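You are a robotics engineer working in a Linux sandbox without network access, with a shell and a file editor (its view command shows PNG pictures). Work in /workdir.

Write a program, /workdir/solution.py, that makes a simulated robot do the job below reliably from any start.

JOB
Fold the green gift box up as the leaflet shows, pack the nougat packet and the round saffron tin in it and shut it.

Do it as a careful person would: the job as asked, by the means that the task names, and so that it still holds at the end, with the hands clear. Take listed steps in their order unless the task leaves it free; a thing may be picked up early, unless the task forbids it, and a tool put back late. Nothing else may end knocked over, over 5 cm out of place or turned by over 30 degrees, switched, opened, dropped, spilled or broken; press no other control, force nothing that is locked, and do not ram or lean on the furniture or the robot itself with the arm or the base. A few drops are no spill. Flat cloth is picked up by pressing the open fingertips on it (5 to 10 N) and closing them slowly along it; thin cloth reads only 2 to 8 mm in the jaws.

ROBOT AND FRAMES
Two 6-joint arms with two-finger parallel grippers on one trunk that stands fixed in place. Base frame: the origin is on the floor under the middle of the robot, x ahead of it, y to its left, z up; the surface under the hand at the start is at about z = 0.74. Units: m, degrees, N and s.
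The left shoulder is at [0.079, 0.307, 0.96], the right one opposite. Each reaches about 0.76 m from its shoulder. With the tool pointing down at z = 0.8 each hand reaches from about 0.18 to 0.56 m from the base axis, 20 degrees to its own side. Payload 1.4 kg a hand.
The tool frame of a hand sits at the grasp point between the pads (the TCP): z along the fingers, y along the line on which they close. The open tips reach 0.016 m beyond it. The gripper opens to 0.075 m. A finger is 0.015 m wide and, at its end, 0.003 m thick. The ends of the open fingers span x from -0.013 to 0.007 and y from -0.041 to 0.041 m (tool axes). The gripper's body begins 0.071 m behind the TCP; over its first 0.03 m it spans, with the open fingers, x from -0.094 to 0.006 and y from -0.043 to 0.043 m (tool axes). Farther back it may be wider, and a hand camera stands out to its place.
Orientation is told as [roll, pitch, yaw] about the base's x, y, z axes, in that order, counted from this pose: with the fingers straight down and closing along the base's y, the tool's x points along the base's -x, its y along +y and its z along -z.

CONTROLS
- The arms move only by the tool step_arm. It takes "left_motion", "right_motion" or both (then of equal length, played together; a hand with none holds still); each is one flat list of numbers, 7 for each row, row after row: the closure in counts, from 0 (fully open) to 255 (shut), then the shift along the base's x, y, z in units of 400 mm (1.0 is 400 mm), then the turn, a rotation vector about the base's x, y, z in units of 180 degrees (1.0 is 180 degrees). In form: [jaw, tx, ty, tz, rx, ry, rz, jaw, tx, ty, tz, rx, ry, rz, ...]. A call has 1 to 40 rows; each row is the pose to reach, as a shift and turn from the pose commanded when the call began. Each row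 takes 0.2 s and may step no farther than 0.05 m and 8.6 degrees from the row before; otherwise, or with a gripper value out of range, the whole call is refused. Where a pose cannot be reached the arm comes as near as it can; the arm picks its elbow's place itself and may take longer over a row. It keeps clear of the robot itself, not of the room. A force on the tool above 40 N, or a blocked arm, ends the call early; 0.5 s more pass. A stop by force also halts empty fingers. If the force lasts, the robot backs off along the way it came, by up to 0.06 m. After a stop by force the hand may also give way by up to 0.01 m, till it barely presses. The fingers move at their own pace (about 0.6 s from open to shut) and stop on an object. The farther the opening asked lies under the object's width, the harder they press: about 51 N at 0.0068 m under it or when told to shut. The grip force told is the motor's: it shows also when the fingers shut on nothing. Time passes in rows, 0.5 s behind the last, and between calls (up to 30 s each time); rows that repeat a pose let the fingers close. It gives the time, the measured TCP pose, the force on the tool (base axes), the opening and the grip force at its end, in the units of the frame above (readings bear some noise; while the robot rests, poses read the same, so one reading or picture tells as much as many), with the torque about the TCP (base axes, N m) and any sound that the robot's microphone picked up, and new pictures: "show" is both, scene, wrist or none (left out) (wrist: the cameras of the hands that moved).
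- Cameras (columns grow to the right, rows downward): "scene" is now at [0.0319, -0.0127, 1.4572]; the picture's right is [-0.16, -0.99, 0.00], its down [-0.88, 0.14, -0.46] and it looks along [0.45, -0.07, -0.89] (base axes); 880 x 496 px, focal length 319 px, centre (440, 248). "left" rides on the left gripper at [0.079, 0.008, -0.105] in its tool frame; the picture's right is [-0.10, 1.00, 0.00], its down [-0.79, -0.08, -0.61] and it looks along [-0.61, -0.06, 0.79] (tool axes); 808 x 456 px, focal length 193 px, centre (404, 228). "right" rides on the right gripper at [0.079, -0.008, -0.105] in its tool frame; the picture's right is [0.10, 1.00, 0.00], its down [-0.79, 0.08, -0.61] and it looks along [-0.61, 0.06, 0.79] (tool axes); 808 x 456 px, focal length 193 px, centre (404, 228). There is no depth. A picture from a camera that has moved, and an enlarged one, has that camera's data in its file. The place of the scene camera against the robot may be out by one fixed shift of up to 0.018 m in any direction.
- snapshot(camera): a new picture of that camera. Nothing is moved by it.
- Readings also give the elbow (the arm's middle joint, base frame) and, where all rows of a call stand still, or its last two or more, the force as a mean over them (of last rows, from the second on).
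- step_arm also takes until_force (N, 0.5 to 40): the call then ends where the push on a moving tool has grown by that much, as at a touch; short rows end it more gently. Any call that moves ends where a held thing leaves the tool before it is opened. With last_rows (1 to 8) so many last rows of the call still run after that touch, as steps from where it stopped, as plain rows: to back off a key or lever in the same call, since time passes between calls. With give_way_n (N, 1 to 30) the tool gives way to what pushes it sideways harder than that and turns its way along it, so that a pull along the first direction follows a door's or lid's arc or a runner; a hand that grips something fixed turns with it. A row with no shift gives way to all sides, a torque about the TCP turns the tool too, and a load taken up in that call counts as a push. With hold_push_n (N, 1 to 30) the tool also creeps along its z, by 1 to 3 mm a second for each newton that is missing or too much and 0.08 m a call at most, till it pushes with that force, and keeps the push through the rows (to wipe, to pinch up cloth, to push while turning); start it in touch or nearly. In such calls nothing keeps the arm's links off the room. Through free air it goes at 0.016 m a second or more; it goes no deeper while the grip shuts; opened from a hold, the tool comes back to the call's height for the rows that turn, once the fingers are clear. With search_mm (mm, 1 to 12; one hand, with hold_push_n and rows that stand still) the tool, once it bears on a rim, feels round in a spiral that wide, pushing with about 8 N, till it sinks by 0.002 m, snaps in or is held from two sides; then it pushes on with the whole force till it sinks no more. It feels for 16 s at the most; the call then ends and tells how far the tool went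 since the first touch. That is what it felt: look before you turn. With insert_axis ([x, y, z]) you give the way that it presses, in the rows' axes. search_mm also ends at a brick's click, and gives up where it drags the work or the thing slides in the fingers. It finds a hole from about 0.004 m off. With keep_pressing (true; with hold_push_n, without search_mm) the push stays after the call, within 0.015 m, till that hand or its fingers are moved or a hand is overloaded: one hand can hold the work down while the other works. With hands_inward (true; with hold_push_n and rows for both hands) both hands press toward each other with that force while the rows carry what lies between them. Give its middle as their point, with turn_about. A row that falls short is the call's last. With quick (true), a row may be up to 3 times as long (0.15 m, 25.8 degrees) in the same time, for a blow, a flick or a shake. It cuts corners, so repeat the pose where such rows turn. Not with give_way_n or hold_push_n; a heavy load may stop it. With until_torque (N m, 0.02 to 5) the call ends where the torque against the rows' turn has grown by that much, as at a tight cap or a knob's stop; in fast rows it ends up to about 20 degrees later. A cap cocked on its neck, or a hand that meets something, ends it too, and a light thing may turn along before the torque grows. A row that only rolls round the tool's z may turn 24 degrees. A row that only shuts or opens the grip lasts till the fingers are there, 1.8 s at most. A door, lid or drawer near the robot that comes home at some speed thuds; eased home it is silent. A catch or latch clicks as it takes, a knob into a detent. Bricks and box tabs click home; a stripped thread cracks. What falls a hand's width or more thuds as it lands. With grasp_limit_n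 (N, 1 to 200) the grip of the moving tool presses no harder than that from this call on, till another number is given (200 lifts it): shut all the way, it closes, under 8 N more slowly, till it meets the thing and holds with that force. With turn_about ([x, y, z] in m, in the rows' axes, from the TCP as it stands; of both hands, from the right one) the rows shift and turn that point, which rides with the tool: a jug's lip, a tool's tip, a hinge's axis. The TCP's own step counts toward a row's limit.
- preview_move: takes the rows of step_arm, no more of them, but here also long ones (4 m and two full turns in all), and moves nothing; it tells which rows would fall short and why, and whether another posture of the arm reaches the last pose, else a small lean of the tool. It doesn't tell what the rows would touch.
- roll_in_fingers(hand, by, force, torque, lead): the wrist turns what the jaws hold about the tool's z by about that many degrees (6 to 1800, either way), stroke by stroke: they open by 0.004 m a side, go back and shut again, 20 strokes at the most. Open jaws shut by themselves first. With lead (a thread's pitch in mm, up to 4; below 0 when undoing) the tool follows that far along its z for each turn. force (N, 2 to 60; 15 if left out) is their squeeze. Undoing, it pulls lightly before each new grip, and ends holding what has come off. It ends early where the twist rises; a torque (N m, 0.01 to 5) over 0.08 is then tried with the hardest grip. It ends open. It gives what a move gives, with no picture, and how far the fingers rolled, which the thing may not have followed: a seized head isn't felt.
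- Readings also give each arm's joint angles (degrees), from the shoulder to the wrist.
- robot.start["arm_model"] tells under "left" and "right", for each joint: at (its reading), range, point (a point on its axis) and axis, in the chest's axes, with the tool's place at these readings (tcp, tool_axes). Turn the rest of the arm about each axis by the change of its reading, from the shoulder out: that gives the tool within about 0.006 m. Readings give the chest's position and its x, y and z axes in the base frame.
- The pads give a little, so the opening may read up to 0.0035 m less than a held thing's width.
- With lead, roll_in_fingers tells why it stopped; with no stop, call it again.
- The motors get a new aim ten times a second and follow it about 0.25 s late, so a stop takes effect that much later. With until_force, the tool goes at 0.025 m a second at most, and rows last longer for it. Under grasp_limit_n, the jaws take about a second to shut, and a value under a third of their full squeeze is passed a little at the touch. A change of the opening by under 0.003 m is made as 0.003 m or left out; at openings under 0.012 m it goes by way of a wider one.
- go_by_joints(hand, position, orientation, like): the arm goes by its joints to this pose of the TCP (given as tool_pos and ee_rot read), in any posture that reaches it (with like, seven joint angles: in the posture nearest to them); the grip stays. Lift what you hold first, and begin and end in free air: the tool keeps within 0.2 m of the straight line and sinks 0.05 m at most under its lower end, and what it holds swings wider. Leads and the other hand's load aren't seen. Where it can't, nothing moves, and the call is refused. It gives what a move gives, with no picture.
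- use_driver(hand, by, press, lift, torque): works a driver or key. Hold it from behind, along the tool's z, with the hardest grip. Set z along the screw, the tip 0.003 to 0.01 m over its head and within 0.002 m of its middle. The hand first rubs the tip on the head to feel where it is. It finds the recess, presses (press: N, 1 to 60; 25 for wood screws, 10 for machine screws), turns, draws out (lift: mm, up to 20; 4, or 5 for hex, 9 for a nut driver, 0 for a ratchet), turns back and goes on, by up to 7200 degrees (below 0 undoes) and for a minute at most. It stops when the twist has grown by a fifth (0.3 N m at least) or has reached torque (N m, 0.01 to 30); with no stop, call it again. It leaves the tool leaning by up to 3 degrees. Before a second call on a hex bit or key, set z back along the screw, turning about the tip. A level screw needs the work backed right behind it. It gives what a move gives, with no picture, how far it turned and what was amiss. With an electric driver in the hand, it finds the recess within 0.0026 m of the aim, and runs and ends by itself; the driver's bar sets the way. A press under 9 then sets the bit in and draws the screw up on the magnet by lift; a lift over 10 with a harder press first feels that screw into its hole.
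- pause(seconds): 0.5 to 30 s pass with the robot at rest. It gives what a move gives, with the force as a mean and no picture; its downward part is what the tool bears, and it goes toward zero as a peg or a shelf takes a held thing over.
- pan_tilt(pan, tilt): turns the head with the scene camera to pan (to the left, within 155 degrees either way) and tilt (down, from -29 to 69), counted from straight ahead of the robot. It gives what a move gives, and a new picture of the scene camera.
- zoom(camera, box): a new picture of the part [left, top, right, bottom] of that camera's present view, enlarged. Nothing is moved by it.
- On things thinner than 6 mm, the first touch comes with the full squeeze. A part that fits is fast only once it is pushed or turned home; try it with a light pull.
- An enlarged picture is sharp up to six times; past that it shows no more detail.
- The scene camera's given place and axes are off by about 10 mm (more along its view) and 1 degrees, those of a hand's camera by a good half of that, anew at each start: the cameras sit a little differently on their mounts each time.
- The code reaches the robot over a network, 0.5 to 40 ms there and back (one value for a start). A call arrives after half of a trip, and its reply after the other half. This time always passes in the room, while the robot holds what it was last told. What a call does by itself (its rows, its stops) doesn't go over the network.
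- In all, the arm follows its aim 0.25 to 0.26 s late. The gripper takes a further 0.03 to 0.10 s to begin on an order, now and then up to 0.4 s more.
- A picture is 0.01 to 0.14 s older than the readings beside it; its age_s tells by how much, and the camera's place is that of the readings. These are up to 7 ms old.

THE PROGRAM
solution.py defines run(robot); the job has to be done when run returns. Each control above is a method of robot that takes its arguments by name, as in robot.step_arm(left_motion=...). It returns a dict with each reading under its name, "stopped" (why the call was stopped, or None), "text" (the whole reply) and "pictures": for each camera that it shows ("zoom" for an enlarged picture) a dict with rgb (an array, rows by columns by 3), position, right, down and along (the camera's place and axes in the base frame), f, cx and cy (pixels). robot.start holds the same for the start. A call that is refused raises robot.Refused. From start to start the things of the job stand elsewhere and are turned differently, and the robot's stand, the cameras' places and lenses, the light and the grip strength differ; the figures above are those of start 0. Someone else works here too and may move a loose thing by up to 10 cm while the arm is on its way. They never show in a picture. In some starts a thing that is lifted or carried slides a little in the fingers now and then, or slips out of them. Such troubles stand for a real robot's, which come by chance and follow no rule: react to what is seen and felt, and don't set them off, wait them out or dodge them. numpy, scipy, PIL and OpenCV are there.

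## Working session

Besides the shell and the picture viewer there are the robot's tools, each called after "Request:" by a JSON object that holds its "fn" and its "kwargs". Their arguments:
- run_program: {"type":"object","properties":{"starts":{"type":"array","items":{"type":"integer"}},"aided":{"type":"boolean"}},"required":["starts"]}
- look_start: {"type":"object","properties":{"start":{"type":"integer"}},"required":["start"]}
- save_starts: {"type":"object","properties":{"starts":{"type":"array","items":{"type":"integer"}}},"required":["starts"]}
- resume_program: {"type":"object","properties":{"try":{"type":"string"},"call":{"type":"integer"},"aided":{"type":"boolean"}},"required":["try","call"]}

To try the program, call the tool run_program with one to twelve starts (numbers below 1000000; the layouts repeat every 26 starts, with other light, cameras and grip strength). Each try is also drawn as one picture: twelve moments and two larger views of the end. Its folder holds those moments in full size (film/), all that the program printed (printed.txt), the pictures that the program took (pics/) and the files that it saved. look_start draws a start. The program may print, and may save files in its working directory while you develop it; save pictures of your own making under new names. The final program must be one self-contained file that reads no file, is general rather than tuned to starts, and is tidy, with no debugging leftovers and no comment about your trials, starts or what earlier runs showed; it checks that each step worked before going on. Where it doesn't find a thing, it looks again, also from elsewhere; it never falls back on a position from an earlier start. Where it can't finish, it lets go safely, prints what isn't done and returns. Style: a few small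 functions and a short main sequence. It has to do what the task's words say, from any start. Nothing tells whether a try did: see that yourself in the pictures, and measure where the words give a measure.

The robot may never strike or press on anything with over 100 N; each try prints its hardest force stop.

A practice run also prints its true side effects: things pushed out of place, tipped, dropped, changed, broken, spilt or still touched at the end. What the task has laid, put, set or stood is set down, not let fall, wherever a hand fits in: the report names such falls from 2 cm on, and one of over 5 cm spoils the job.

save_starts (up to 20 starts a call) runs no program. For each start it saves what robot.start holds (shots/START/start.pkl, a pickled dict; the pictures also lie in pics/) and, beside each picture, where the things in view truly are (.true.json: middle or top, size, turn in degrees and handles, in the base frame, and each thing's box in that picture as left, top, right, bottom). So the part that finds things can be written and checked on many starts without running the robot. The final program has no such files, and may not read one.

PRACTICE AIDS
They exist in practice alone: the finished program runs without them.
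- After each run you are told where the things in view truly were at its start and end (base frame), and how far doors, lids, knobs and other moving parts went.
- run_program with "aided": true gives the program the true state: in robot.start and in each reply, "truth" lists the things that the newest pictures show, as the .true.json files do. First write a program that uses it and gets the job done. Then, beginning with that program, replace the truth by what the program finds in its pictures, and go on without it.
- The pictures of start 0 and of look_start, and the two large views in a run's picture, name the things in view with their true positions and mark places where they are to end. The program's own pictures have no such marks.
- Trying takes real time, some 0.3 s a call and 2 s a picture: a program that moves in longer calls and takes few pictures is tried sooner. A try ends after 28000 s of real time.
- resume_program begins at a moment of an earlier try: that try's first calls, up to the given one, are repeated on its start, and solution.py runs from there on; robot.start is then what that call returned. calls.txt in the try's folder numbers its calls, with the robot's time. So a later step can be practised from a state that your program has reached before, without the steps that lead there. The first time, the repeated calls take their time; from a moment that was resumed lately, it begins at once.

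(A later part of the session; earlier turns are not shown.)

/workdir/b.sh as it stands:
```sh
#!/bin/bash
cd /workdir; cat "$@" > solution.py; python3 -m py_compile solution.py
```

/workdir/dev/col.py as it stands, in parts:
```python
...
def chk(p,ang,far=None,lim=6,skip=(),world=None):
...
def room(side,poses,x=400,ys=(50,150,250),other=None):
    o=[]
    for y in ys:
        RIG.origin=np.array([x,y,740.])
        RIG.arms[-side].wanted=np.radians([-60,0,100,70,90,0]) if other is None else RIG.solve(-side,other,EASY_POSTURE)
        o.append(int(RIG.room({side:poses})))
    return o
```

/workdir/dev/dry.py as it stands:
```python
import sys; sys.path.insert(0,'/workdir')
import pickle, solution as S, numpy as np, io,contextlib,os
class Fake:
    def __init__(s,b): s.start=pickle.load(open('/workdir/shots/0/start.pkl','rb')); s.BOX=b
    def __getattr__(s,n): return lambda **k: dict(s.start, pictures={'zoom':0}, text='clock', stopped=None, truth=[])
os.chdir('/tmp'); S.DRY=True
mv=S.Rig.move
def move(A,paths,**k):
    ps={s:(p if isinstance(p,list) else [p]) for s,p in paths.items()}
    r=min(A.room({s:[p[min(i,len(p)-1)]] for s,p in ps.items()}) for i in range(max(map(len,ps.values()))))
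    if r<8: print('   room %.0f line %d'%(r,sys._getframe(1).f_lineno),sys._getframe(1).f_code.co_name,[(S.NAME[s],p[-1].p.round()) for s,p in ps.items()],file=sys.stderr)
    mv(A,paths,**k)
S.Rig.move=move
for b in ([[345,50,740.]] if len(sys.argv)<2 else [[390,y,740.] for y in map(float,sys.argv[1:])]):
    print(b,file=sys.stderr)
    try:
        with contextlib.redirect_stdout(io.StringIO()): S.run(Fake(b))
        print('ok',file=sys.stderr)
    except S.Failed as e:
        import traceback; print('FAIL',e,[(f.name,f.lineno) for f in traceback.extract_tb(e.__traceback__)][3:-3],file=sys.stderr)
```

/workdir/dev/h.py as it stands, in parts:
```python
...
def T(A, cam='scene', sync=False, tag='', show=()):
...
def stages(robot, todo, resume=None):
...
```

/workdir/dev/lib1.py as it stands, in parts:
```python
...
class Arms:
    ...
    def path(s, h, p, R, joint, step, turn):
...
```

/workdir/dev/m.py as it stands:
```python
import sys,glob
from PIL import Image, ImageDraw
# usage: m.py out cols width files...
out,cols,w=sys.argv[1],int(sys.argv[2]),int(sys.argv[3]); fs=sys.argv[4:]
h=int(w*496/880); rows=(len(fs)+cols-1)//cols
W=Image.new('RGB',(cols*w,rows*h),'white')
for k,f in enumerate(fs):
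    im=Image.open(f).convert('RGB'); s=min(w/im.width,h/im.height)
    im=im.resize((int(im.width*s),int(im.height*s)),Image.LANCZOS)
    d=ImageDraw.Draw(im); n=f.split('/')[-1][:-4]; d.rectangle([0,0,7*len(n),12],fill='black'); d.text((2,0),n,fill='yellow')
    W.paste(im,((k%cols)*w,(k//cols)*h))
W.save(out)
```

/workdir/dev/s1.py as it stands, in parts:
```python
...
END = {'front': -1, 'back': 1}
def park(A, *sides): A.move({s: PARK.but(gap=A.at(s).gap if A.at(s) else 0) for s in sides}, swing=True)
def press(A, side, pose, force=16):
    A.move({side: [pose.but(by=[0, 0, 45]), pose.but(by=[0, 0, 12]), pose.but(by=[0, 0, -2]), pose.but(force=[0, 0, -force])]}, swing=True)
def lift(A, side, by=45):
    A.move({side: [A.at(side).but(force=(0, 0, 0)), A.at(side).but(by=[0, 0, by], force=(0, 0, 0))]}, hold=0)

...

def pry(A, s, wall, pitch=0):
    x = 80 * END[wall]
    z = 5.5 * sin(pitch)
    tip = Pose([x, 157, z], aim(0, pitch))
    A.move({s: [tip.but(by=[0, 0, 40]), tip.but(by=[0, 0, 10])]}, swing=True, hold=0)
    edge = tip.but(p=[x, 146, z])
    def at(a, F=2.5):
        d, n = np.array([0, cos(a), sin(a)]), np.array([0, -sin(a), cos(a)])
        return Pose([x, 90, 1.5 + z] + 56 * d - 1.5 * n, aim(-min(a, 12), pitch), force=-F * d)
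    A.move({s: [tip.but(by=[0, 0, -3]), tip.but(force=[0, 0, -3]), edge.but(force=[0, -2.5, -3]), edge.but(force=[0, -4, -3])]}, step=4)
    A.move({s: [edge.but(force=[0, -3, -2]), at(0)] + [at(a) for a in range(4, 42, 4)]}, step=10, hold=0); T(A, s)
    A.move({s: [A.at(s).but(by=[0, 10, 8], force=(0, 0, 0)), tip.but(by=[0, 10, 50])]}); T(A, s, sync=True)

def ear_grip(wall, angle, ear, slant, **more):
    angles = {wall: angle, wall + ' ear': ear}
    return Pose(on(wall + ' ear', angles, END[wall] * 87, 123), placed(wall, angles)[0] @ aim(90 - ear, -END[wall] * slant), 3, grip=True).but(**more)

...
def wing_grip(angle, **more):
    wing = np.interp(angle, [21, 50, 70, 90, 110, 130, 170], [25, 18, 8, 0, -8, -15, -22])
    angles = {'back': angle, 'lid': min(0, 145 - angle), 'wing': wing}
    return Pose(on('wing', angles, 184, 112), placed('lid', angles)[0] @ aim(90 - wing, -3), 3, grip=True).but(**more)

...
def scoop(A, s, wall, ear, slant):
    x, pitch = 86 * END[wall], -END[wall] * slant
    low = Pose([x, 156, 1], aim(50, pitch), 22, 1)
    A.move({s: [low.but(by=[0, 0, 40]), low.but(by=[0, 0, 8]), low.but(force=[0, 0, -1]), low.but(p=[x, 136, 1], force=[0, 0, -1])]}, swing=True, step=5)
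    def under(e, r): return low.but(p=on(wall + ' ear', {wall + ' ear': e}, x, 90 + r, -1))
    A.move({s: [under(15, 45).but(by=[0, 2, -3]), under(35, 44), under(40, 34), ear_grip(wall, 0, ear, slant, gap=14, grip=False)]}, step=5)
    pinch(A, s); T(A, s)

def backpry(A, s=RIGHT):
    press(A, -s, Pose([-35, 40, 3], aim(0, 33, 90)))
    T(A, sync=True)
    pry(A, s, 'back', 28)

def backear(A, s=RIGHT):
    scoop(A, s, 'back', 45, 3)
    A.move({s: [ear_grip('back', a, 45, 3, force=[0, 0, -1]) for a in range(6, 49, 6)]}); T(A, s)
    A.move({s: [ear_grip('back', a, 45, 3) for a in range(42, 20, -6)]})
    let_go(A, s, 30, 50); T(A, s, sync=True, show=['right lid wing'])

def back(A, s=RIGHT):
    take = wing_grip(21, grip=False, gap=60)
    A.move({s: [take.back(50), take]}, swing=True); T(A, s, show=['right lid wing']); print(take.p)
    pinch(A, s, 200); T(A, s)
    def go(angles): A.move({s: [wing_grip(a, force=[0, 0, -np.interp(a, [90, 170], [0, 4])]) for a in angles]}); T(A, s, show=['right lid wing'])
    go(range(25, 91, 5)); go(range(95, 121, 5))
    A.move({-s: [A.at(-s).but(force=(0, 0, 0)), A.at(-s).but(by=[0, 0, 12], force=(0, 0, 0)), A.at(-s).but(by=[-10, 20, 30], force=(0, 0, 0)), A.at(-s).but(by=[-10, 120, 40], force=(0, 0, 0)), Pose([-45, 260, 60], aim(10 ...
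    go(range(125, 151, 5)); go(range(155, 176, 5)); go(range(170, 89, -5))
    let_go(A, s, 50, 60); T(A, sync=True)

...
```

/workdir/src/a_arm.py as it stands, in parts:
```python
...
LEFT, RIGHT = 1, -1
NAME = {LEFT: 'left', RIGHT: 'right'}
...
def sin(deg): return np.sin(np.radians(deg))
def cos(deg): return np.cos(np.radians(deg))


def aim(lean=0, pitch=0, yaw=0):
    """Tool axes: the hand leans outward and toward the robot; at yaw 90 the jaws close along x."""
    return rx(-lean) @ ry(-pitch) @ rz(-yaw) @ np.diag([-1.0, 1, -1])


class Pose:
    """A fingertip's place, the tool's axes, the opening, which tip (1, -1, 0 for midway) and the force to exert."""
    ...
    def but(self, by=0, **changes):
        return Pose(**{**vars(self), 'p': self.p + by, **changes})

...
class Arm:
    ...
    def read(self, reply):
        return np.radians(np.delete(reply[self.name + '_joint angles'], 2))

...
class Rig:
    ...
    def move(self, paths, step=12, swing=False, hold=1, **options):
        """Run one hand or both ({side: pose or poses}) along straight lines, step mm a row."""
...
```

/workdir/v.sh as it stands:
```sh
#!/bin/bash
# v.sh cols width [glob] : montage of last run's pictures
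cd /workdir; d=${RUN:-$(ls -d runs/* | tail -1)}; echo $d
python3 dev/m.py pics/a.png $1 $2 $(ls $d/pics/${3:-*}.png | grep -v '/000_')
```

Request:
{"fn": "resume_program", "kwargs": {"try": "033_start0", "call": 13, "aided": true}}

```text
start 0: the program ran to its end; ended at 95 s after 37 calls; force stops 0; side effects: none; picture: runs/034_start0/film.png
truly, at the start (base frame, m): green gift box middle [0.345, 0.05, 0.741], turned -90.0 degrees; nougat packet middle [0.385, -0.315, 0.756], turned -75.0 degrees; green gift box inside top [0.349, 0.05, 0.743], turned -90.0 degrees; round saffron tin middle [0.296, -0.338, 0.756], turned -75.0 degrees; sweets board middle [0.339, -0.327, 0.744], turned -75.0 degrees; green gift box left inner wall middle [0.345, 0.238, 0.741], turned to 0.0 degrees (shut 90.0, open 0.0); green gift box left wall top middle [0.345, 0.206, 0.741], turned to 0.0 degrees (shut 90.0, open 0.0); green gift box right inner wall middle [0.345, -0.138, 0.741], turned to 0.0 degrees (shut 90.0, open 0.0); green gift box left outer wall middle [0.345, 0.173, 0.741], turned to -0.0 degrees (shut 90.0, open 0.0); green gift box right wall top middle [0.345, -0.106, 0.741], turned to 0.0 degrees (shut 90.0, open 0.0); green gift box left front ear middle [0.26, 0.165, 0.741], turned to -0.0 degrees (shut 90.0, open 0.0); green gift box right outer wall middle [0.345, -0.073, 0.741], turned to -0.0 degrees (shut 90.0, open 0.0); green gift box left back ear middle [0.43, 0.165, 0.741], turned to 0.0 degrees (shut 90.0, open 0.0); green gift box right back ear middle [0.43, -0.065, 0.741], turned to 0.0 degrees (shut 90.0, open 0.0); green gift box right front ear middle [0.26, -0.065, 0.741], turned to -0.0 degrees (shut 90.0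, open 0.0); green gift box right lid wing middle [0.516, -0.054, 0.741], turned to 0.0 degrees (shut 90.0, open 0.0)
truly, at the end (base frame, m): green gift box middle [0.385, 0.132, 0.742], turned -90.0 degrees; nougat packet middle [0.385, -0.315, 0.756], turned -75.0 degrees; green gift box inside top [0.389, 0.132, 0.743], turned -90.0 degrees; round saffron tin middle [0.296, -0.338, 0.756], turned -75.0 degrees; green gift box left inner wall middle [0.387, 0.32, 0.742], turned to -0.0 degrees (shut 90.0, open 0.0); green gift box left wall top middle [0.386, 0.288, 0.742], turned to -0.0 degrees (shut 90.0, open 0.0); green gift box right inner wall middle [0.384, -0.056, 0.742], turned to -0.0 degrees (shut 90.0, open 0.0); green gift box right wall top middle [0.384, -0.024, 0.742], turned to -0.0 degrees (shut 90.0, open 0.0); green gift box right back ear middle [0.469, 0.016, 0.742], turned to 0.0 degrees (shut 90.0, open 0.0); green gift box right outer wall middle [0.384, 0.009, 0.742], turned to 0.0 degrees (shut 90.0, open 0.0); green gift box left outer wall middle [0.386, 0.255, 0.742], turned to 0.0 degrees (shut 90.0, open 0.0); green gift box left front ear middle [0.301, 0.247, 0.742], turned to 0.0 degrees (shut 90.0, open 0.0); green gift box right lid wing middle [0.556, 0.027, 0.742], turned to 0.0 degrees (shut 90.0, open 0.0); green gift box right front ear middle [0.3, 0.018, 0.742], turned to 0.0 degrees (shut 90.0, open 0.0); green gift box left back ear middle [0.471, 0.246, 0.742], turned to 0.0 degrees (shut 90.0, open 0.0); green gift box back wall middle [0.471, 0.131, 0.742], turned to -0.0 degrees (shut 90.0, open 0.0)
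truly, parts that move: green gift box left inner wall turns from 90 (shut) to 0 (open) degrees: 0 at the start, 0 to 0 on the way, -0 at the end; green gift box left wall top turns from 90 (shut) to 0 (open) degrees: 0 at the start, 0 to 0 on the way, -0 at the end; green gift box right inner wall turns from 90 (shut) to 0 (open) degrees: 0 at the start, 0 to 0 on the way, -0 at the end; green gift box left outer wall turns from 90 (shut) to 0 (open) degrees: -0 at the start, -0 to -0 on the way, 0 at the end; green gift box right wall top turns from 90 (shut) to 0 (open) degrees: 0 at the start, 0 to 0 on the way, -0 at the end; green gift box left front ear turns from 90 (shut) to 0 (open) degrees: -0 at the start, -0 to -0 on the way, 0 at the end; green gift box right outer wall turns from 90 (shut) to 0 (open) degrees: -0 at the start, -0 to -0 on the way, 0 at the end; green gift box left back ear turns from 90 (shut) to 0 (open) degrees: 0 at the start, 0 to 0 on the way, 0 at the end
T15  box [4. 0. 1.] 0.0 tilt 0 | l[-6.  5. -2.] w0 r[-1. -1. -1.] w0
T19  box [1. 2. 1.] 2.0 tilt 0 | l[-7.  5. -2.] w0 r[  1. -14.   4.] w0
T21  box [1. 2. 1.] 2.0 tilt 0 | l[-7.  5. -2.] w0 r[-1.  3. -2.] w0
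== backpry ends at call 21
T25  box [0. 0. 1.] 1.0 tilt 0 | l[-7.  5. -2.] w0 r[ 0. -0.  2.] w0
T27  box [0. 0. 1.] 1.0 tilt 0 | l[-7.  5. -2.] w0 r[ -8.   6. -13.] w0
T31  box [0. 0. 1.] 1.0 tilt 0 right lid wing@[ 171. -105.    2.] | l[-7.  5. -2.] w0 r[-1.  2. -4.] w30
== backear ends at call 31
T33  box [0. 0. 1.] 0.0 tilt 0 right lid wing@[ 171. -105.    2.] | l[-7.  5. -2.] w0 r[ 0. -2.  4.] w60
[171.  109.2  59. ]
T35  box [0. 0. 1.] 0.0 tilt 0 | l[-7.  5. -2.] w0 r[ 1. -2.  5.] w0
T37  box [0. 0. 1.] 0.0 tilt 0 | l[-7.  5. -2.] w0 r[-1.  1. -5.] w0
T39  box [0. 0. 1.] 0.0 tilt 0 | l[-7.  5. -2.] w0 r[ -3.   3. -11.] w0
T41  box [0. 0. 2.] 0.0 tilt 0 | l[-1. -1. -1.] w0 r[ -3.   3. -11.] w0
T43  box [0. 0. 2.] 0.0 tilt 0 | l[-2. -1. -1.] w0 r[ -5.   7. -18.] w0
T45  box [0. 0. 2.] 0.0 tilt 0 | l[-2. -1. -1.] w0 r[ -5.  10. -18.] w0
T47  box [0. 0. 2.] 0.0 tilt 0 right lid wing@[ 171. -105.    2.] | l[-1. -0. -0.] w0 r[2. 1. 2.] w0
T50  box [0. 0. 2.] 0.0 tilt 0 | l[-1.  0. -0.] w0 r[-1. -1. -2.] w50
== back ends at call 50
```

```bash
cd /workdir; ls runs/034_start0/pics runs/034_start0/film; cat runs/034_start0/calls.txt | sed -n 13,22p | cut -c1-200; ./v.sh 2 800 '0[12]*right'
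```

```text
runs/034_start0/film:
00_0s.png
01_8s.png
02_20s.png
03_27s.png
04_34s.png
05_40s.png
06_60s.png
07_65s.png
08_72s.png
09_77s.png
10_92s.png
11_95s.png

runs/034_start0/pics:
018_zoom.json
018_zoom.png
021_zoom.json
021_zoom.png
026_right.json
026_right.png
028_right.json
028_right.png
033_right.json
033_right.png
036_right.json
036_right.png
041_right.json
041_right.png
043_right.json
043_right.png
046_right.json
046_right.png
048_right.json
048_right.png
051_right.json
051_right.png
054_zoom.json
054_zoom.png
056_right.json
056_right.png
058_right.json
058_right.png
061_right.json
061_right.png
064_zoom.json
064_zoom.png
13 26.7 s zoom
14 34.1 s step_arm
15 34.1 s zoom
16 37.4 s step_arm
17 40.1 s step_arm
18 43.1 s step_arm
19 43.1 s snapshot
20 44.6 s step_arm
21 44.6 s snapshot
22 51.5 s step_arm
runs/034_start0
```

View /workdir/pics/a.png

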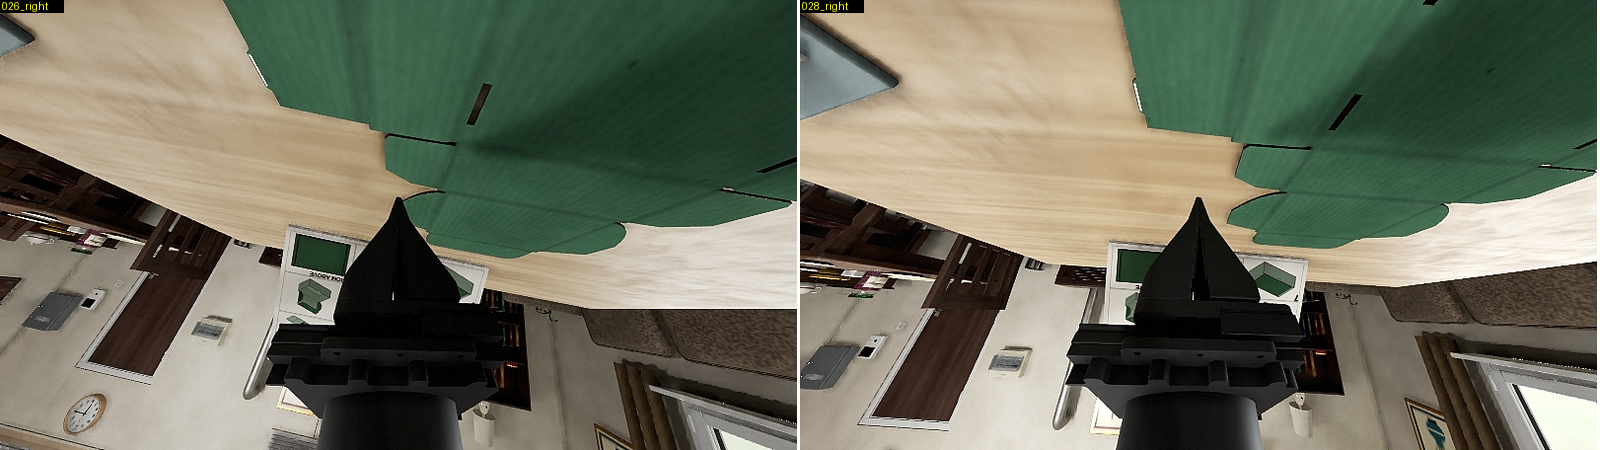

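```bash
cd /workdir; cat > dev/x1.py <<'EOF'

def trial(A, s, x, lean, pitch, gap, top=14):
    R = aim(lean, pitch); z = 5.5 * abs(sin(pitch)) + (2 * sin(lean) if not gap else 1 * sin(lean))
    tip = Pose([x, 156, z], R, gap, 1 if gap else 0)
    A.move({s: [tip.but(by=[0, 0, 25]), tip.but(by=[0, 0, 8])]}, swing=True, hold=0)
    edge = tip.but(p=[x, 146, z])
    def at(a, F=3):
        d = np.array([0, cos(a), sin(a)])
        return tip.but(p=[x, 90, z] + 56 * d, force=-F * d)
    A.move({s: [tip.but(by=[0, 0, -3]), tip.but(force=[0, 0, -3]), edge.but(force=[0, -2.5, -3]), edge.but(force=[0, -4, -3])]}, step=4)
    p1 = A.tip(s)
    A.move({s: [edge.but(force=[0, -3, -2]), at(0)] + [at(a) for a in range(4, top + 1, 2)]}, step=10, hold=0)
    T(A, s, tag='lean %d pitch %d gap %d touch %s' % (lean, pitch, gap, p1.round(1)))
    A.move({s: [A.at(s).but(by=[0, 10, 4], force=(0, 0, 0)), tip.but(by=[0, 5, 25])]}, hold=0)

def test(A, s=RIGHT):
    press(A, -s, Pose([-35, 40, 3], aim(0, 33, 90)))
    T(A, sync=True)
    for lean, pitch, gap in [(0, 12, 0), (11, 12, 0), (22, 12, 0), (22, 0, 0), (33, 0, 0), (11, 28, 0), (22, 28, 0), (22, 0, 22), (35, 0, 22), (50, 0, 22), (35, 15, 22)]:
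        trial(A, s, 80, lean, pitch, gap)

def run(robot):
    stages(robot, [test], ('033_start0', 'slide'))
EOF
./b.sh src/a_arm.py src/b_card.py dev/h.py dev/s1.py dev/x1.py; python3 dev/dry.py
```

```text
[345, 50, 740.0]
ok
```

Request:
{"fn": "resume_program", "kwargs": {"try": "033_start0", "call": 13, "aided": true}}

```text
start 0: the program ran to its end; ended at 122 s after 57 calls; force stops 0; side effects: gift box is still touched; picture: runs/035_start0/film.png
truly, at the start (base frame, m): green gift box middle [0.345, 0.05, 0.741], turned -90.0 degrees; nougat packet middle [0.385, -0.315, 0.756], turned -75.0 degrees; green gift box inside top [0.349, 0.05, 0.743], turned -90.0 degrees; round saffron tin middle [0.296, -0.338, 0.756], turned -75.0 degrees; sweets board middle [0.339, -0.327, 0.744], turned -75.0 degrees; green gift box left inner wall middle [0.345, 0.238, 0.741], turned to 0.0 degrees (shut 90.0, open 0.0); green gift box left wall top middle [0.345, 0.206, 0.741], turned to 0.0 degrees (shut 90.0, open 0.0); green gift box right inner wall middle [0.345, -0.138, 0.741], turned to 0.0 degrees (shut 90.0, open 0.0); green gift box left outer wall middle [0.345, 0.173, 0.741], turned to -0.0 degrees (shut 90.0, open 0.0); green gift box right wall top middle [0.345, -0.106, 0.741], turned to 0.0 degrees (shut 90.0, open 0.0); green gift box left front ear middle [0.26, 0.165, 0.741], turned to -0.0 degrees (shut 90.0, open 0.0); green gift box right outer wall middle [0.345, -0.073, 0.741], turned to -0.0 degrees (shut 90.0, open 0.0); green gift box left back ear middle [0.43, 0.165, 0.741], turned to 0.0 degrees (shut 90.0, open 0.0); green gift box right back ear middle [0.43, -0.065, 0.741], turned to 0.0 degrees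 (shut 90.0, open 0.0); green gift box right front ear middle [0.26, -0.065, 0.741], turned to -0.0 degrees (shut 90.0, open 0.0); green gift box right lid wing middle [0.516, -0.054, 0.741], turned to 0.0 degrees (shut 90.0, open 0.0)
truly, at the end (base frame, m): green gift box middle [0.383, 0.13, 0.741], turned -92.0 degrees; nougat packet middle [0.385, -0.315, 0.756], turned -75.0 degrees; green gift box inside top [0.387, 0.13, 0.743], turned -92.0 degrees; round saffron tin middle [0.296, -0.338, 0.756], turned -75.0 degrees; green gift box front wall middle [0.298, 0.134, 0.742], turned to 0.0 degrees (shut 90.0, open 0.0); green gift box right back ear middle [0.463, 0.012, 0.742], turned to 0.3 degrees (shut 90.0, open 0.0); green gift box left front ear middle [0.303, 0.249, 0.742], turned to 0.0 degrees (shut 90.0, open 0.0); green gift box right wall top middle [0.377, -0.025, 0.742], turned to -0.0 degrees (shut 90.0, open 0.0); green gift box right inner wall middle [0.376, -0.058, 0.742], turned to -0.0 degrees (shut 90.0, open 0.0); green gift box right outer wall middle [0.378, 0.007, 0.742], turned to 0.0 degrees (shut 90.0, open 0.0); green gift box left outer wall middle [0.388, 0.253, 0.742], turned to 0.0 degrees (shut 90.0, open 0.0); green gift box right lid wing middle [0.55, 0.02, 0.742], turned to 0.0 degrees (shut 90.0, open 0.0); green gift box left wall top middle [0.39, 0.286, 0.742], turned to -0.0 degrees (shut 90.0, open 0.0); green gift box back wall middle [0.469, 0.127, 0.742], turned to 0.0 degrees (shut 90.0, open 0.0); green gift box left back ear middle [0.473, 0.242, 0.742], turned to 0.0 degrees (shut 90.0, open 0.0); green gift box left inner wall middle [0.391, 0.318, 0.742], turned to -0.0 degrees (shut 90.0, open 0.0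)
truly, parts that move: green gift box left inner wall turns from 90 (shut) to 0 (open) degrees: 0 at the start, 0 to 0 on the way, -0 at the end; green gift box left wall top turns from 90 (shut) to 0 (open) degrees: 0 at the start, 0 to 0 on the way, -0 at the end; green gift box right inner wall turns from 90 (shut) to 0 (open) degrees: 0 at the start, 0 to 0 on the way, -0 at the end; green gift box left outer wall turns from 90 (shut) to 0 (open) degrees: -0 at the start, -0 to -0 on the way, 0 at the end; green gift box right wall top turns from 90 (shut) to 0 (open) degrees: 0 at the start, 0 to 0 on the way, -0 at the end; green gift box left front ear turns from 90 (shut) to 0 (open) degrees: -0 at the start, -0 to -0 on the way, 0 at the end; green gift box right outer wall turns from 90 (shut) to 0 (open) degrees: -0 at the start, -0 to -0 on the way, 0 at the end; green gift box left back ear turns from 90 (shut) to 0 (open) degrees: 0 at the start, 0 to 0 on the way, 0 at the end
T15  box [4. 0. 1.] 0.0 tilt 0 | l[-6.  5. -2.] w0 r[-1. -1. -1.] w0
T19 lean 0 pitch 12 gap 0 touch [ 78.1 143.   -0.3] RBE=4 box [-1.  0.  1.] 0.0 tilt 0 | l[-7.  5. -2.] w0 r[ -1.  -2. -10.] w0
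T24 lean 11 pitch 12 gap 0 touch [ 73.7 143.1  -0.5] RBE=8 box [-1.  0.  1.] 0.0 tilt 0 | l[-7.  5. -2.] w0 r[-5. -2. -7.] w0
T29 lean 22 pitch 12 gap 0 touch [ 73.8 142.8  -0.4] box [-1.  0.  1.] 0.0 tilt 0 | l[-7.  6. -2.] w0 r[-3. -7. -5.] w0
T34 lean 22 pitch 0 gap 0 touch [ 74.2 142.8  -1.4] box [-1.  0.  1.] 1.0 tilt 0 | l[-7.  5. -2.] w0 r[-4. -6. -5.] w0
T39 lean 33 pitch 0 gap 0 touch [ 75.7 143.   -1.8] box [-1.  0.  1.] 1.0 tilt 0 | l[-7.  5. -2.] w0 r[-2. -6. -7.] w0
T44 lean 11 pitch 28 gap 0 touch [ 73.6 141.9   1.7] RBE=7 box [-1.  0.  1.] 1.0 tilt 0 | l[-7.  5. -2.] w0 r[-5. -3. -7.] w0
T49 lean 22 pitch 28 gap 0 touch [ 73.2 144.5   1.2] box [-1.  0.  1.] 1.0 tilt 0 | l[-7.  5. -2.] w0 r[-2. -9.  0.] w0
T54 lean 22 pitch 0 gap 22 touch [ 77.4 141.5  -1. ] RBE=4 box [-1.  0.  1.] 1.0 tilt 0 | l[-7.  5. -2.] w0 r[ -2.  -3. -10.] w22
T59 lean 35 pitch 0 gap 22 touch [ 75.9 141.3  -0.8] RBE=3 box [-1.  0.  1.] 1.0 tilt 0 | l[-7.  5. -2.] w0 r[-3. -3. -8.] w22
T64 lean 50 pitch 0 gap 22 touch [ 80.2 143.1  -1.5] box [-1.  0.  1.] 1.0 tilt 0 | l[-7.  5. -2.] w0 r[-2. -5. -8.] w22
T69 lean 35 pitch 15 gap 22 touch [ 77.3 145.5  -0.1] box [-1.  0.  1.] 1.0 tilt 0 | l[-7.  5. -2.] w0 r[-0. -8. -2.] w22
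== test ends at call 70
```

```bash
cd /workdir; python3 - <<'EOF'
s=open('dev/s1.py').read()
a=s.index("def pry("); b=s.index("def ear_grip")
s=s[:a]+'''def pry(A, s, wall, pitch=0):
    x, z = 80 * END[wall], 5.5 * sin(pitch)
    tip = Pose([x, 157, z], aim(7, pitch))
    A.move({s: [tip.but(by=[0, 0, 40]), tip.but(by=[0, 0, 10])]}, swing=True, hold=0)
    edge = tip.but(p=[x, 145, z])
    def at(a):
        d = np.array([0, cos(a), sin(a)])
        return tip.but(p=[x, 90, z] + 55 * d, force=-np.interp(a, [20, 45], [3, 1.5]) * np.array([0, 1, 0]))
    A.move({s: [tip.but(by=[0, 0, -3]), tip.but(force=[0, 0, -3]), edge.but(force=[0, -2.5, -3]), edge.but(force=[0, -4, -3])]}, step=4)
    A.move({s: [edge.but(force=[0, -3, -2])] + [at(a) for a in range(0, 25, 4)]}, step=10, hold=0); T(A, s)
    A.move({s: [at(a) for a in range(28, 46, 4)]}, step=10, hold=0); T(A, s)
    A.move({s: [A.at(s).but(by=[0, 22, 0], force=(0, 0, 0)), tip.but(by=[0, 10, 50])]}); T(A, s, sync=True)

'''+s[b:]
s=s.replace("pry(A, s, 'back', 28)","pry(A, s, 'back', 22)")
open('dev/s1.py','w').write(s)
EOF
./b.sh src/a_arm.py src/b_card.py dev/h.py dev/s1.py; python3 dev/dry.py
```

```text
[345, 50, 740.0]
ok
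```

Request:
{"fn": "resume_program", "kwargs": {"try": "033_start0", "call": 13, "aided": true}}

```text
start 0: the program ran to its end; ended at 95 s after 39 calls; force stops 0; side effects: none; picture: runs/036_start0/film.png
truly, at the start (base frame, m): green gift box middle [0.345, 0.05, 0.741], turned -90.0 degrees; nougat packet middle [0.385, -0.315, 0.756], turned -75.0 degrees; green gift box inside top [0.349, 0.05, 0.743], turned -90.0 degrees; round saffron tin middle [0.296, -0.338, 0.756], turned -75.0 degrees; sweets board middle [0.339, -0.327, 0.744], turned -75.0 degrees; green gift box left inner wall middle [0.345, 0.238, 0.741], turned to 0.0 degrees (shut 90.0, open 0.0); green gift box left wall top middle [0.345, 0.206, 0.741], turned to 0.0 degrees (shut 90.0, open 0.0); green gift box right inner wall middle [0.345, -0.138, 0.741], turned to 0.0 degrees (shut 90.0, open 0.0); green gift box left outer wall middle [0.345, 0.173, 0.741], turned to -0.0 degrees (shut 90.0, open 0.0); green gift box right wall top middle [0.345, -0.106, 0.741], turned to 0.0 degrees (shut 90.0, open 0.0); green gift box left front ear middle [0.26, 0.165, 0.741], turned to -0.0 degrees (shut 90.0, open 0.0); green gift box right outer wall middle [0.345, -0.073, 0.741], turned to -0.0 degrees (shut 90.0, open 0.0); green gift box left back ear middle [0.43, 0.165, 0.741], turned to 0.0 degrees (shut 90.0, open 0.0); green gift box right back ear middle [0.43, -0.065, 0.741], turned to 0.0 degrees (shut 90.0, open 0.0); green gift box right front ear middle [0.26, -0.065, 0.741], turned to -0.0 degrees (shut 90.0, open 0.0); green gift box right lid wing middle [0.516, -0.054, 0.741], turned to 0.0 degrees (shut 90.0, open 0.0)
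truly, at the end (base frame, m): green gift box middle [0.383, 0.13, 0.742], turned -93.0 degrees; nougat packet middle [0.385, -0.315, 0.756], turned -75.0 degrees; green gift box inside top [0.387, 0.13, 0.743], turned -93.0 degrees; round saffron tin middle [0.296, -0.338, 0.756], turned -75.0 degrees; green gift box left inner wall middle [0.392, 0.318, 0.742], turned to -0.0 degrees (shut 90.0, open 0.0); green gift box left wall top middle [0.39, 0.286, 0.742], turned to -0.0 degrees (shut 90.0, open 0.0); green gift box right inner wall middle [0.375, -0.058, 0.742], turned to -0.0 degrees (shut 90.0, open 0.0); green gift box right wall top middle [0.376, -0.026, 0.742], turned to -0.0 degrees (shut 90.0, open 0.0); green gift box right back ear middle [0.463, 0.011, 0.742], turned to 0.0 degrees (shut 90.0, open 0.0); green gift box right outer wall middle [0.378, 0.007, 0.742], turned to 0.0 degrees (shut 90.0, open 0.0); green gift box left outer wall middle [0.389, 0.253, 0.742], turned to 0.0 degrees (shut 90.0, open 0.0); green gift box left front ear middle [0.304, 0.249, 0.742], turned to 0.0 degrees (shut 90.0, open 0.0); green gift box right lid wing middle [0.55, 0.019, 0.742], turned to 0.0 degrees (shut 90.0, open 0.0); green gift box right front ear middle [0.294, 0.019, 0.742], turned to 0.0 degrees (shut 90.0, open 0.0); green gift box left back ear middle [0.473, 0.241, 0.742], turned to 0.0 degrees (shut 90.0, open 0.0); green gift box back wall middle [0.47, 0.126, 0.742], turned to -0.0 degrees (shut 90.0, open 0.0)
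truly, parts that move: green gift box left inner wall turns from 90 (shut) to 0 (open) degrees: 0 at the start, 0 to 0 on the way, -0 at the end; green gift box left wall top turns from 90 (shut) to 0 (open) degrees: 0 at the start, 0 to 0 on the way, -0 at the end; green gift box right inner wall turns from 90 (shut) to 0 (open) degrees: 0 at the start, 0 to 0 on the way, -0 at the end; green gift box left outer wall turns from 90 (shut) to 0 (open) degrees: -0 at the start, -0 to -0 on the way, 0 at the end; green gift box right wall top turns from 90 (shut) to 0 (open) degrees: 0 at the start, 0 to 0 on the way, -0 at the end; green gift box left front ear turns from 90 (shut) to 0 (open) degrees: -0 at the start, -0 to -0 on the way, 0 at the end; green gift box right outer wall turns from 90 (shut) to 0 (open) degrees: -0 at the start, -0 to -0 on the way, 0 at the end; green gift box left back ear turns from 90 (shut) to 0 (open) degrees: 0 at the start, 0 to 0 on the way, 0 at the end
T15  box [4. 0. 1.] 0.0 tilt 0 | l[-6.  5. -2.] w0 r[-1. -1. -1.] w0
T19  box [-1.  0.  1.] 0.0 tilt 0 | l[-7.  5. -2.] w0 r[ -2. -11.   1.] w0
T21  box [-1.  0.  1.] 0.0 tilt 0 | l[-7.  5. -2.] w0 r[ 0. -9. -2.] w0
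T23  box [-1.  0.  1.] 0.0 tilt 0 | l[-7.  5. -2.] w0 r[-4.  1. -5.] w0
== backpry ends at call 23
T27  box [0. 0. 1.] 0.0 tilt 0 | l[-7.  5. -2.] w0 r[ 1. -1.  2.] w0
T29  box [0. 0. 1.] 0.0 tilt 0 | l[-7.  5. -2.] w0 r[ -7.   6. -13.] w0
T33  box [0. 0. 1.] 0.0 tilt 0 right lid wing@[ 173. -102.    2.] | l[-7.  6. -2.] w0 r[ 0.  1. -3.] w30
== backear ends at call 33
T35  box [0. 0. 1.] 0.0 tilt 0 right lid wing@[ 173. -102.    2.] | l[-7.  5. -2.] w0 r[-1. -0.  3.] w60
[171.  109.2  59. ]
T37  box [0. 0. 1.] 0.0 tilt 0 | l[-7.  5. -2.] w0 r[ 1. -2.  5.] w0
T39  box [0. 0. 1.] 0.0 tilt 0 | l[-7.  5. -2.] w0 r[-1. -0. -3.] w0
T41  box [0. 0. 1.] 0.0 tilt 0 | l[-7.  5. -2.] w0 r[ -5.   3. -12.] w0
T43  box [0. 0. 2.] 0.0 tilt 0 | l[-1. -0. -2.] w0 r[ -5.   3. -12.] w0
T45  box [0. 0. 2.] 0.0 tilt 0 | l[-2. -1. -3.] w0 r[ -6.   9. -19.] w0
T47  box [0. 0. 2.] 0.0 tilt 0 | l[-1. -1. -2.] w0 r[ -5.  11. -19.] w0
T49  box [0. 0. 2.] 0.0 tilt 0 right lid wing@[ 173. -102.    2.] | l[-1. -0. -2.] w0 r[ 0.  0. -1.] w0
T52  box [0. 0. 2.] 0.0 tilt 0 | l[-1. -0. -2.] w0 r[-0.  0. -3.] w50
== back ends at call 52
```

```bash
cd /workdir; cat > dev/x1.py <<'EOF'

def Z(A, s, tag):
    r = A.robot.zoom(camera=NAME[s], box=[350, 170, 460, 232])
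    e = [t['now'] for t in r['truth'] if t['name'].endswith('right back ear')]
    print(tag, A.tip(s).round(1), A.at(s).p.round(1), e, np.round(A.reply['right_ft_force'], 1))

def test(A, s=RIGHT):
    press(A, -s, Pose([-35, 40, 3], aim(0, 33, 90)))
    T(A, sync=True)
    pitch = 22
    x, z = 80, 5.5 * sin(pitch)
    tip = Pose([x, 157, z], aim(7, pitch))
    A.move({s: [tip.but(by=[0, 0, 40]), tip.but(by=[0, 0, 10])]}, swing=True, hold=0)
    edge = tip.but(p=[x, 145, z])
    def at(a):
        d = np.array([0, cos(a), sin(a)])
        return tip.but(p=[x, 90, z] + 55 * d, force=-np.interp(a, [20, 45], [3, 1.5]) * np.array([0, 1, 0]))
    for p in [tip.but(by=[0, 0, -3]), tip.but(force=[0, 0, -3]), edge.but(force=[0, -2.5, -3]), edge.but(force=[0, -4, -3]), edge.but(force=[0, -3, -2])] + [at(a) for a in range(0, 25, 4)]:
        A.move({s: p}, step=4, hold=0); Z(A, s, p.force)

def run(robot):
    stages(robot, [test], ('033_start0', 'slide'))
EOF
./b.sh src/a_arm.py src/b_card.py dev/h.py dev/s1.py dev/x1.py
```

```text
(no output)
```

Request:
{"fn": "resume_program", "kwargs": {"try": "033_start0", "call": 13, "aided": true}}

```text
start 0: the program ran to its end; ended at 48 s after 27 calls; force stops 0; side effects: gift box is still touched; picture: runs/037_start0/film.png
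truly, at the start (base frame, m): green gift box middle [0.345, 0.05, 0.741], turned -90.0 degrees; nougat packet middle [0.385, -0.315, 0.756], turned -75.0 degrees; green gift box inside top [0.349, 0.05, 0.743], turned -90.0 degrees; round saffron tin middle [0.296, -0.338, 0.756], turned -75.0 degrees; sweets board middle [0.339, -0.327, 0.744], turned -75.0 degrees; green gift box left inner wall middle [0.345, 0.238, 0.741], turned to 0.0 degrees (shut 90.0, open 0.0); green gift box left wall top middle [0.345, 0.206, 0.741], turned to 0.0 degrees (shut 90.0, open 0.0); green gift box right inner wall middle [0.345, -0.138, 0.741], turned to 0.0 degrees (shut 90.0, open 0.0); green gift box left outer wall middle [0.345, 0.173, 0.741], turned to -0.0 degrees (shut 90.0, open 0.0); green gift box right wall top middle [0.345, -0.106, 0.741], turned to 0.0 degrees (shut 90.0, open 0.0); green gift box left front ear middle [0.26, 0.165, 0.741], turned to -0.0 degrees (shut 90.0, open 0.0); green gift box right outer wall middle [0.345, -0.073, 0.741], turned to -0.0 degrees (shut 90.0, open 0.0); green gift box left back ear middle [0.43, 0.165, 0.741], turned to 0.0 degrees (shut 90.0, open 0.0); green gift box right back ear middle [0.43, -0.065, 0.741], turned to 0.0 degrees (shut 90.0, open 0.0); green gift box right front ear middle [0.26, -0.065, 0.741], turned to -0.0 degrees (shut 90.0, open 0.0); green gift box right lid wing middle [0.516, -0.054, 0.741], turned to 0.0 degrees (shut 90.0, open 0.0)
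truly, at the end (base frame, m): green gift box middle [0.384, 0.13, 0.741], turned -93.0 degrees; nougat packet middle [0.385, -0.315, 0.756], turned -75.0 degrees; green gift box inside top [0.388, 0.13, 0.743], turned -93.0 degrees; green gift box right back ear middle [0.463, 0.011, 0.742], turned to 0.0 degrees (shut 90.0, open 0.0); green gift box front wall middle [0.298, 0.134, 0.742], turned to 0.0 degrees (shut 90.0, open 0.0); green gift box left front ear middle [0.304, 0.248, 0.742], turned to 0.0 degrees (shut 90.0, open 0.0); green gift box right outer wall middle [0.378, 0.007, 0.742], turned to 0.0 degrees (shut 90.0, open 0.0); green gift box right wall top middle [0.377, -0.026, 0.742], turned to -0.0 degrees (shut 90.0, open 0.0); green gift box left outer wall middle [0.389, 0.253, 0.742], turned to 0.0 degrees (shut 90.0, open 0.0); green gift box right inner wall middle [0.375, -0.058, 0.742], turned to -0.0 degrees (shut 90.0, open 0.0); green gift box right lid wing middle [0.55, 0.019, 0.742], turned to 0.0 degrees (shut 90.0, open 0.0); green gift box left wall top middle [0.391, 0.285, 0.742], turned to -0.0 degrees (shut 90.0, open 0.0); green gift box back wall middle [0.47, 0.126, 0.742], turned to 0.0 degrees (shut 90.0, open 0.0); green gift box left back ear middle [0.473, 0.241, 0.742], turned to 0.0 degrees (shut 90.0, open 0.0); green gift box left inner wall middle [0.392, 0.318, 0.742], turned to -0.0 degrees (shut 90.0, open 0.0); green gift box right front ear middle [0.294, 0.019, 0.742], turned to 0.0 degrees (shut 90.0, open 0.0)
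truly, parts that move: green gift box left inner wall turns from 90 (shut) to 0 (open) degrees: 0 at the start, 0 to 0 on the way, -0 at the end; green gift box left wall top turns from 90 (shut) to 0 (open) degrees: 0 at the start, 0 to 0 on the way, -0 at the end; green gift box right inner wall turns from 90 (shut) to 0 (open) degrees: 0 at the start, 0 to 0 on the way, -0 at the end; green gift box left outer wall turns from 90 (shut) to 0 (open) degrees: -0 at the start, -0 to -0 on the way, 0 at the end; green gift box right wall top turns from 90 (shut) to 0 (open) degrees: 0 at the start, 0 to 0 on the way, -0 at the end; green gift box left front ear turns from 90 (shut) to 0 (open) degrees: -0 at the start, -0 to -0 on the way, 0 at the end; green gift box right outer wall turns from 90 (shut) to 0 (open) degrees: -0 at the start, -0 to -0 on the way, 0 at the end; green gift box left back ear turns from 90 (shut) to 0 (open) degrees: 0 at the start, 0 to 0 on the way, 0 at the end
T15  box [4. 0. 1.] 0.0 tilt 0 | l[-6.  5. -2.] w0 r[-1. -1. -1.] w0
[0. 0. 0.] [ 79.1 155.3   1.8] [ 80.  157.   -0.9] [0.0] [-0.2  0.7  1.6]
[ 0.  0. -3.] [ 79.  156.5   0.7] [ 80.  157.    2.1] [0.0] [1.8 0.5 1.7]
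[ 0.  -2.5 -3. ] [ 75.6 146.3   0.9] [ 80.  145.    2.1] [0.0] [-2.4 -3.5  2.8]
[ 0. -4. -3.] [ 75.4 142.8   0.6] [ 80.  145.    2.1] [-0.0] [-3.  -4.5  2.2]
[ 0. -3. -2.] [ 75.6 143.1   0.6] [ 80.  145.    2.1] [-0.0] [-3.6 -4.4  1.4]
[-0. -3. -0.] [ 75.8 142.9   1. ] [ 80.  145.    2.1] [0.0] [-2.6 -4.8 -0.5]
[-0. -3. -0.] [ 76.4 142.5   4.8] [ 80.  144.9   5.9] [2.5] [-1.8 -3.3 -1.3]
[-0. -3. -0.] [ 76.6 142.3   5.1] [ 80.  144.5   9.7] [2.9] [ 0.7 -1.7 -1.9]
[-0. -3. -0.] [ 76.5 142.4   5.8] [ 80.  143.8  13.5] [3.5] [ 0.4 -2.2 -2. ]
[-0. -3. -0.] [ 76.9 142.1  10.3] [ 80.  142.9  17.2] [8.3] [ 0.7 -2.2 -2.5]
[-0. -3. -0.] [ 77.4 141.6  13.3] [ 80.  141.7  20.9] [10.6] [ 0.2 -2.4 -1.8]
[-0.  -2.8 -0. ] [ 81.1 128.8  24.1] [ 80.  140.2  24.4] [0.0] [ 0.7 -0.4 -0.1]
== test ends at call 40
```

```bash
cd /workdir; ./v.sh 4 400 '*zoom'
```

```text
runs/037_start0
```

View /workdir/pics/a.png

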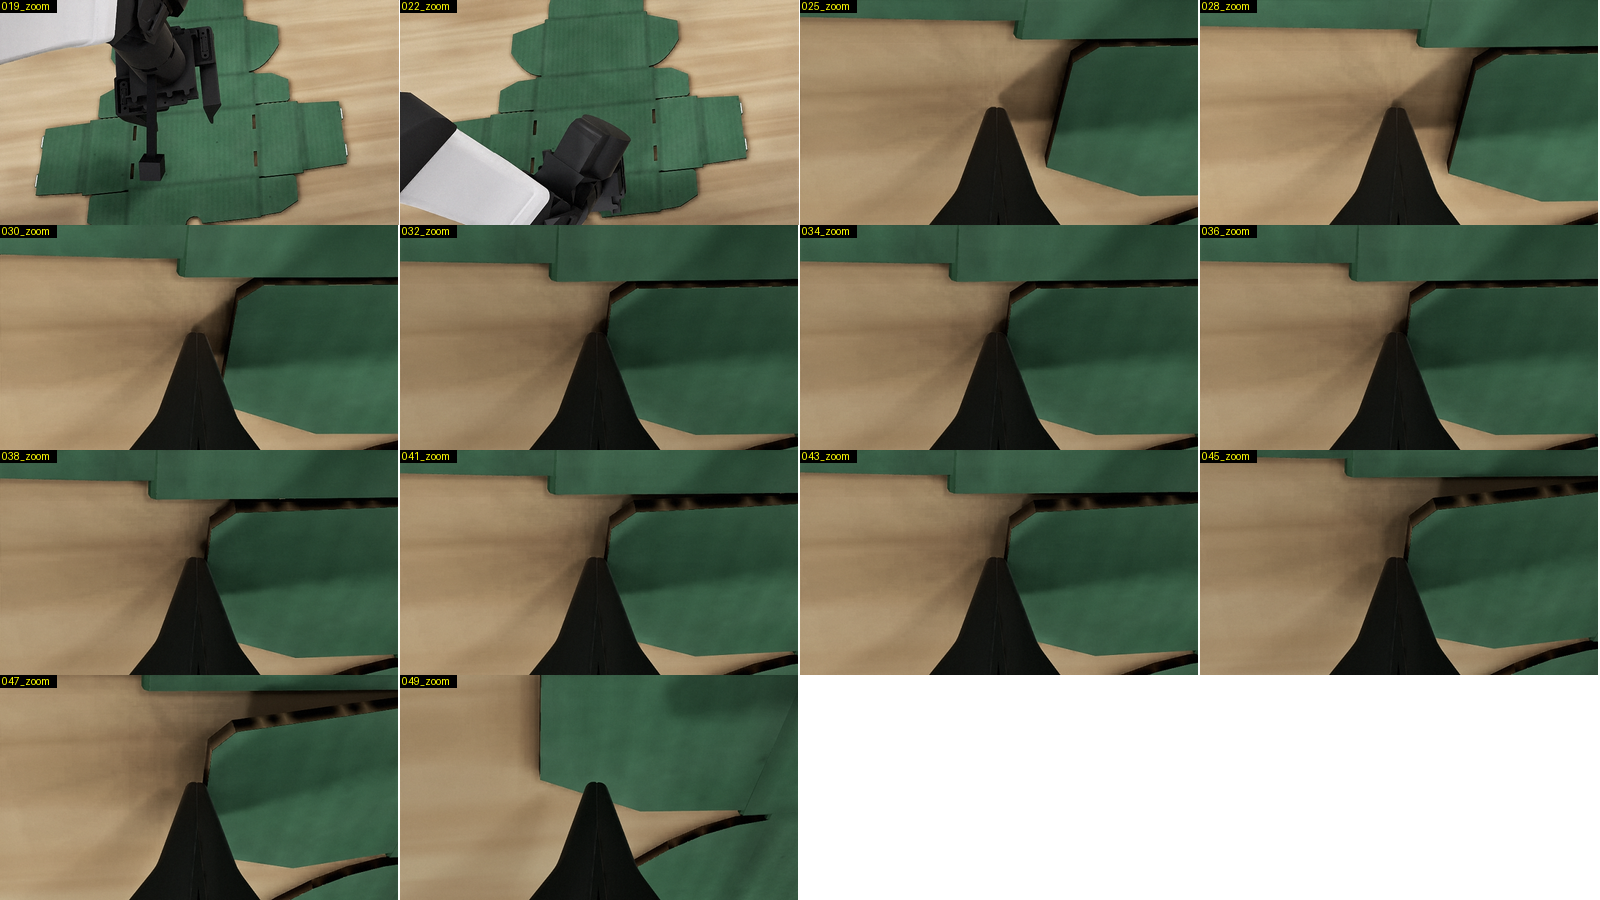

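```bash
cd /workdir; cat > /tmp/t.py <<'EOF'
import sys; sys.path.insert(0,'/workdir/dev')
from col import *
ys=(50,130,170,210,250)
for x in (350,385,420):
  print('x',x,'pry',room(LEFT,[Pose([80,146,0],aim(0,0)),Pose([80,134,36],aim(-18,0))],x,ys))
  for sl in (-20,-10,0,10):
    print(' slant',sl,'scoop', room(LEFT,[Pose([86,156,1],aim(50,-sl),22,1),Pose([86,156,41],aim(50,-sl),22,1)],x,ys), *[(e,room(LEFT,[ear_grip('back',a,e,sl) for a in (0,24,48)],x,ys)) for e in (45,55)])
  print(' wing', room(LEFT,[wing_grip(a) for a in range(21,175,15)],x,ys))
  print(' R hold',room(RIGHT,[Pose([-35, 40, 3], aim(0, 33, 90))],x,ys),room(RIGHT,[Pose([-20, 40, 3], aim(20, 15, 60))],x,ys))
for sl in (-20,-10,0): print(sl,[chk(ear_grip('back',a,45,sl),{'back':a,'back ear':45},{'back':a},skip=['back ear']) for a in (30,40,48)])
EOF
python3 /tmp/t.py
```

```text
x 350 pry [84, 109, 118, 126, 132]
 slant -20 scoop [107, 106, 105, 106, 98] (45, [-99, -99, 21, 33, 34]) (55, [-99, -99, 4, 14, 26])
 slant -10 scoop [113, 112, 102, 72, 42] (45, [40, 57, 70, 61, 55]) (55, [34, 43, 52, 63, 65])
 slant 0 scoop [114, 71, 45, 17, -99] (45, [82, 82, 82, 66, 40]) (55, [68, 68, 68, 68, 68])
 slant 10 scoop [57, 12, -99, -99, -99] (45, [90, 52, 32, 8, -99]) (55, [76, 68, 53, 36, 16])
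 wing [-99, -99, -99, -99, -99]
 R hold [27, 24, 23, 22, -99] [54, 54, 54, 54, 54]
x 385 pry [63, 90, 100, 108, 114]
 slant -20 scoop [117, 107, 105, 105, 91] (45, [-99, 8, 36, 56, 42]) (55, [-99, 3, 24, 42, 51])
 slant -10 scoop [113, 112, 90, 58, 23] (45, [62, 87, 79, 66, 58]) (55, [65, 71, 79, 88, 88])
 slant 0 scoop [103, 51, 22, -99, -99] (45, [112, 93, 69, 43, 11]) (55, [99, 103, 88, 69, 48])
 slant 10 scoop [28, -99, -99, -99, -99] (45, [61, 20, -99, -99, -99]) (55, [65, 40, 22, -99, -99])
 wing [-99, -99, -99, -99, -99]
 R hold [62, 60, 59, 56, -99] [89, 89, 89, 89, 88]
x 420 pry [28, 66, 77, 85, 91]
 slant -20 scoop [118, 108, 106, 105, 79] (45, [3, 27, 50, 63, 49]) (55, [11, 25, 42, 65, 80])
 slant -10 scoop [113, 103, 72, 35, -99] (45, [81, 98, 83, 71, 58]) (55, [85, 103, 108, 106, 88])
 slant 0 scoop [78, 18, -99, -99, -99] (45, [109, 66, 38, -99, -99]) (55, [107, 80, 61, 38, -99])
 slant 10 scoop [-99, -99, -99, -99, -99] (45, [-99, -99, -99, -99, -99]) (55, [-99, -99, -99, -99, -99])
 wing [-99, -99, -99, -99, -99]
 R hold [85, 88, 90, -99, -99] [124, 124, 124, 124, -99]
-20 ['table/cam:0 inner/cam:-0', 'table/cam:-22 front ear/cam:4 outer/cam:3 top/cam:3 inner/cam:-1', 'table/cam:-40 front ear/cam:5 inner/cam:-0']
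-10 ['', 'table/cam:1 inner/cam:0', 'table/cam:-17 inner/cam:-1']
0 ['', '', '']
```

```bash
cd /workdir; python3 - <<'EOF'
s=open('dev/s1.py').read()
a=s.index("def pry("); b=s.index("def ear_grip")
s=s[:a]+'''def pry(A, s, wall):
    x = 80 * END[wall]
    tip = Pose([x, 157, 0], aim())
    A.move({s: [tip.but(by=[0, 0, 40]), tip.but(by=[0, 0, 10])]}, swing=True, hold=0)
    edge = tip.but(p=[x, 146, 0])
    def at(a, F=2.5):
        d, n = np.array([0, cos(a), sin(a)]), np.array([0, -sin(a), cos(a)])
        return Pose([x, 90, 1.5] + 56 * d - 1.5 * n, aim(-min(a, 24)), force=-F * d)
    A.move({s: [tip.but(by=[0, 0, -3]), tip.but(force=[0, 0, -3]), edge.but(force=[0, -2.5, -3]), edge.but(force=[0, -4, -3])]}, step=4)
    A.move({s: [edge.but(force=[0, -3, -2]), at(0)] + [at(a) for a in range(4, 50, 4)]}, step=10, hold=0); T(A, s)
    A.move({s: [A.at(s).but(by=[0, 12, 8], force=(0, 0, 0)), tip.but(by=[0, 10, 50])]}); T(A, s, sync=True)

'''+s[b:]
s=s.replace("x, pitch = 86 * END[wall], -END[wall] * slant","x, pitch = 86 * END[wall], 12")
s=s.replace("def backpry(A, s=RIGHT):\n    press(A, -s, Pose([-35, 40, 3], aim(0, 33, 90)))","def backpry(A, s=LEFT):\n    park(A, s); press(A, -s, Pose([0, 45, 3], aim(20, 15, 60)))").replace("pry(A, s, 'back', 22)","pry(A, s, 'back')")
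s=s.replace("def backear(A, s=RIGHT)","def backear(A, s=LEFT)").replace("45, 3","45, 0").replace("T(A, s, sync=True, show=['right lid wing'])","T(A, s); lift(A, -s); park(A, LEFT, RIGHT); T(A, sync=True, show=['right lid wing'])")
s=s.replace("""def back(A, s=RIGHT):
""","""def back(A, s=RIGHT):
    press(A, -s, Pose([-35, 40, 3], aim(0, 33, 90))); T(A, sync=True)
""")
open('dev/s1.py','w').write(s)
EOF
./b.sh src/a_arm.py src/b_card.py dev/h.py dev/s1.py; python3 dev/dry.py; python3 dev/dry.py 210
```

```text
[345, 50, 740.0]
ok
[390, 210.0, 740.0]
ok
```

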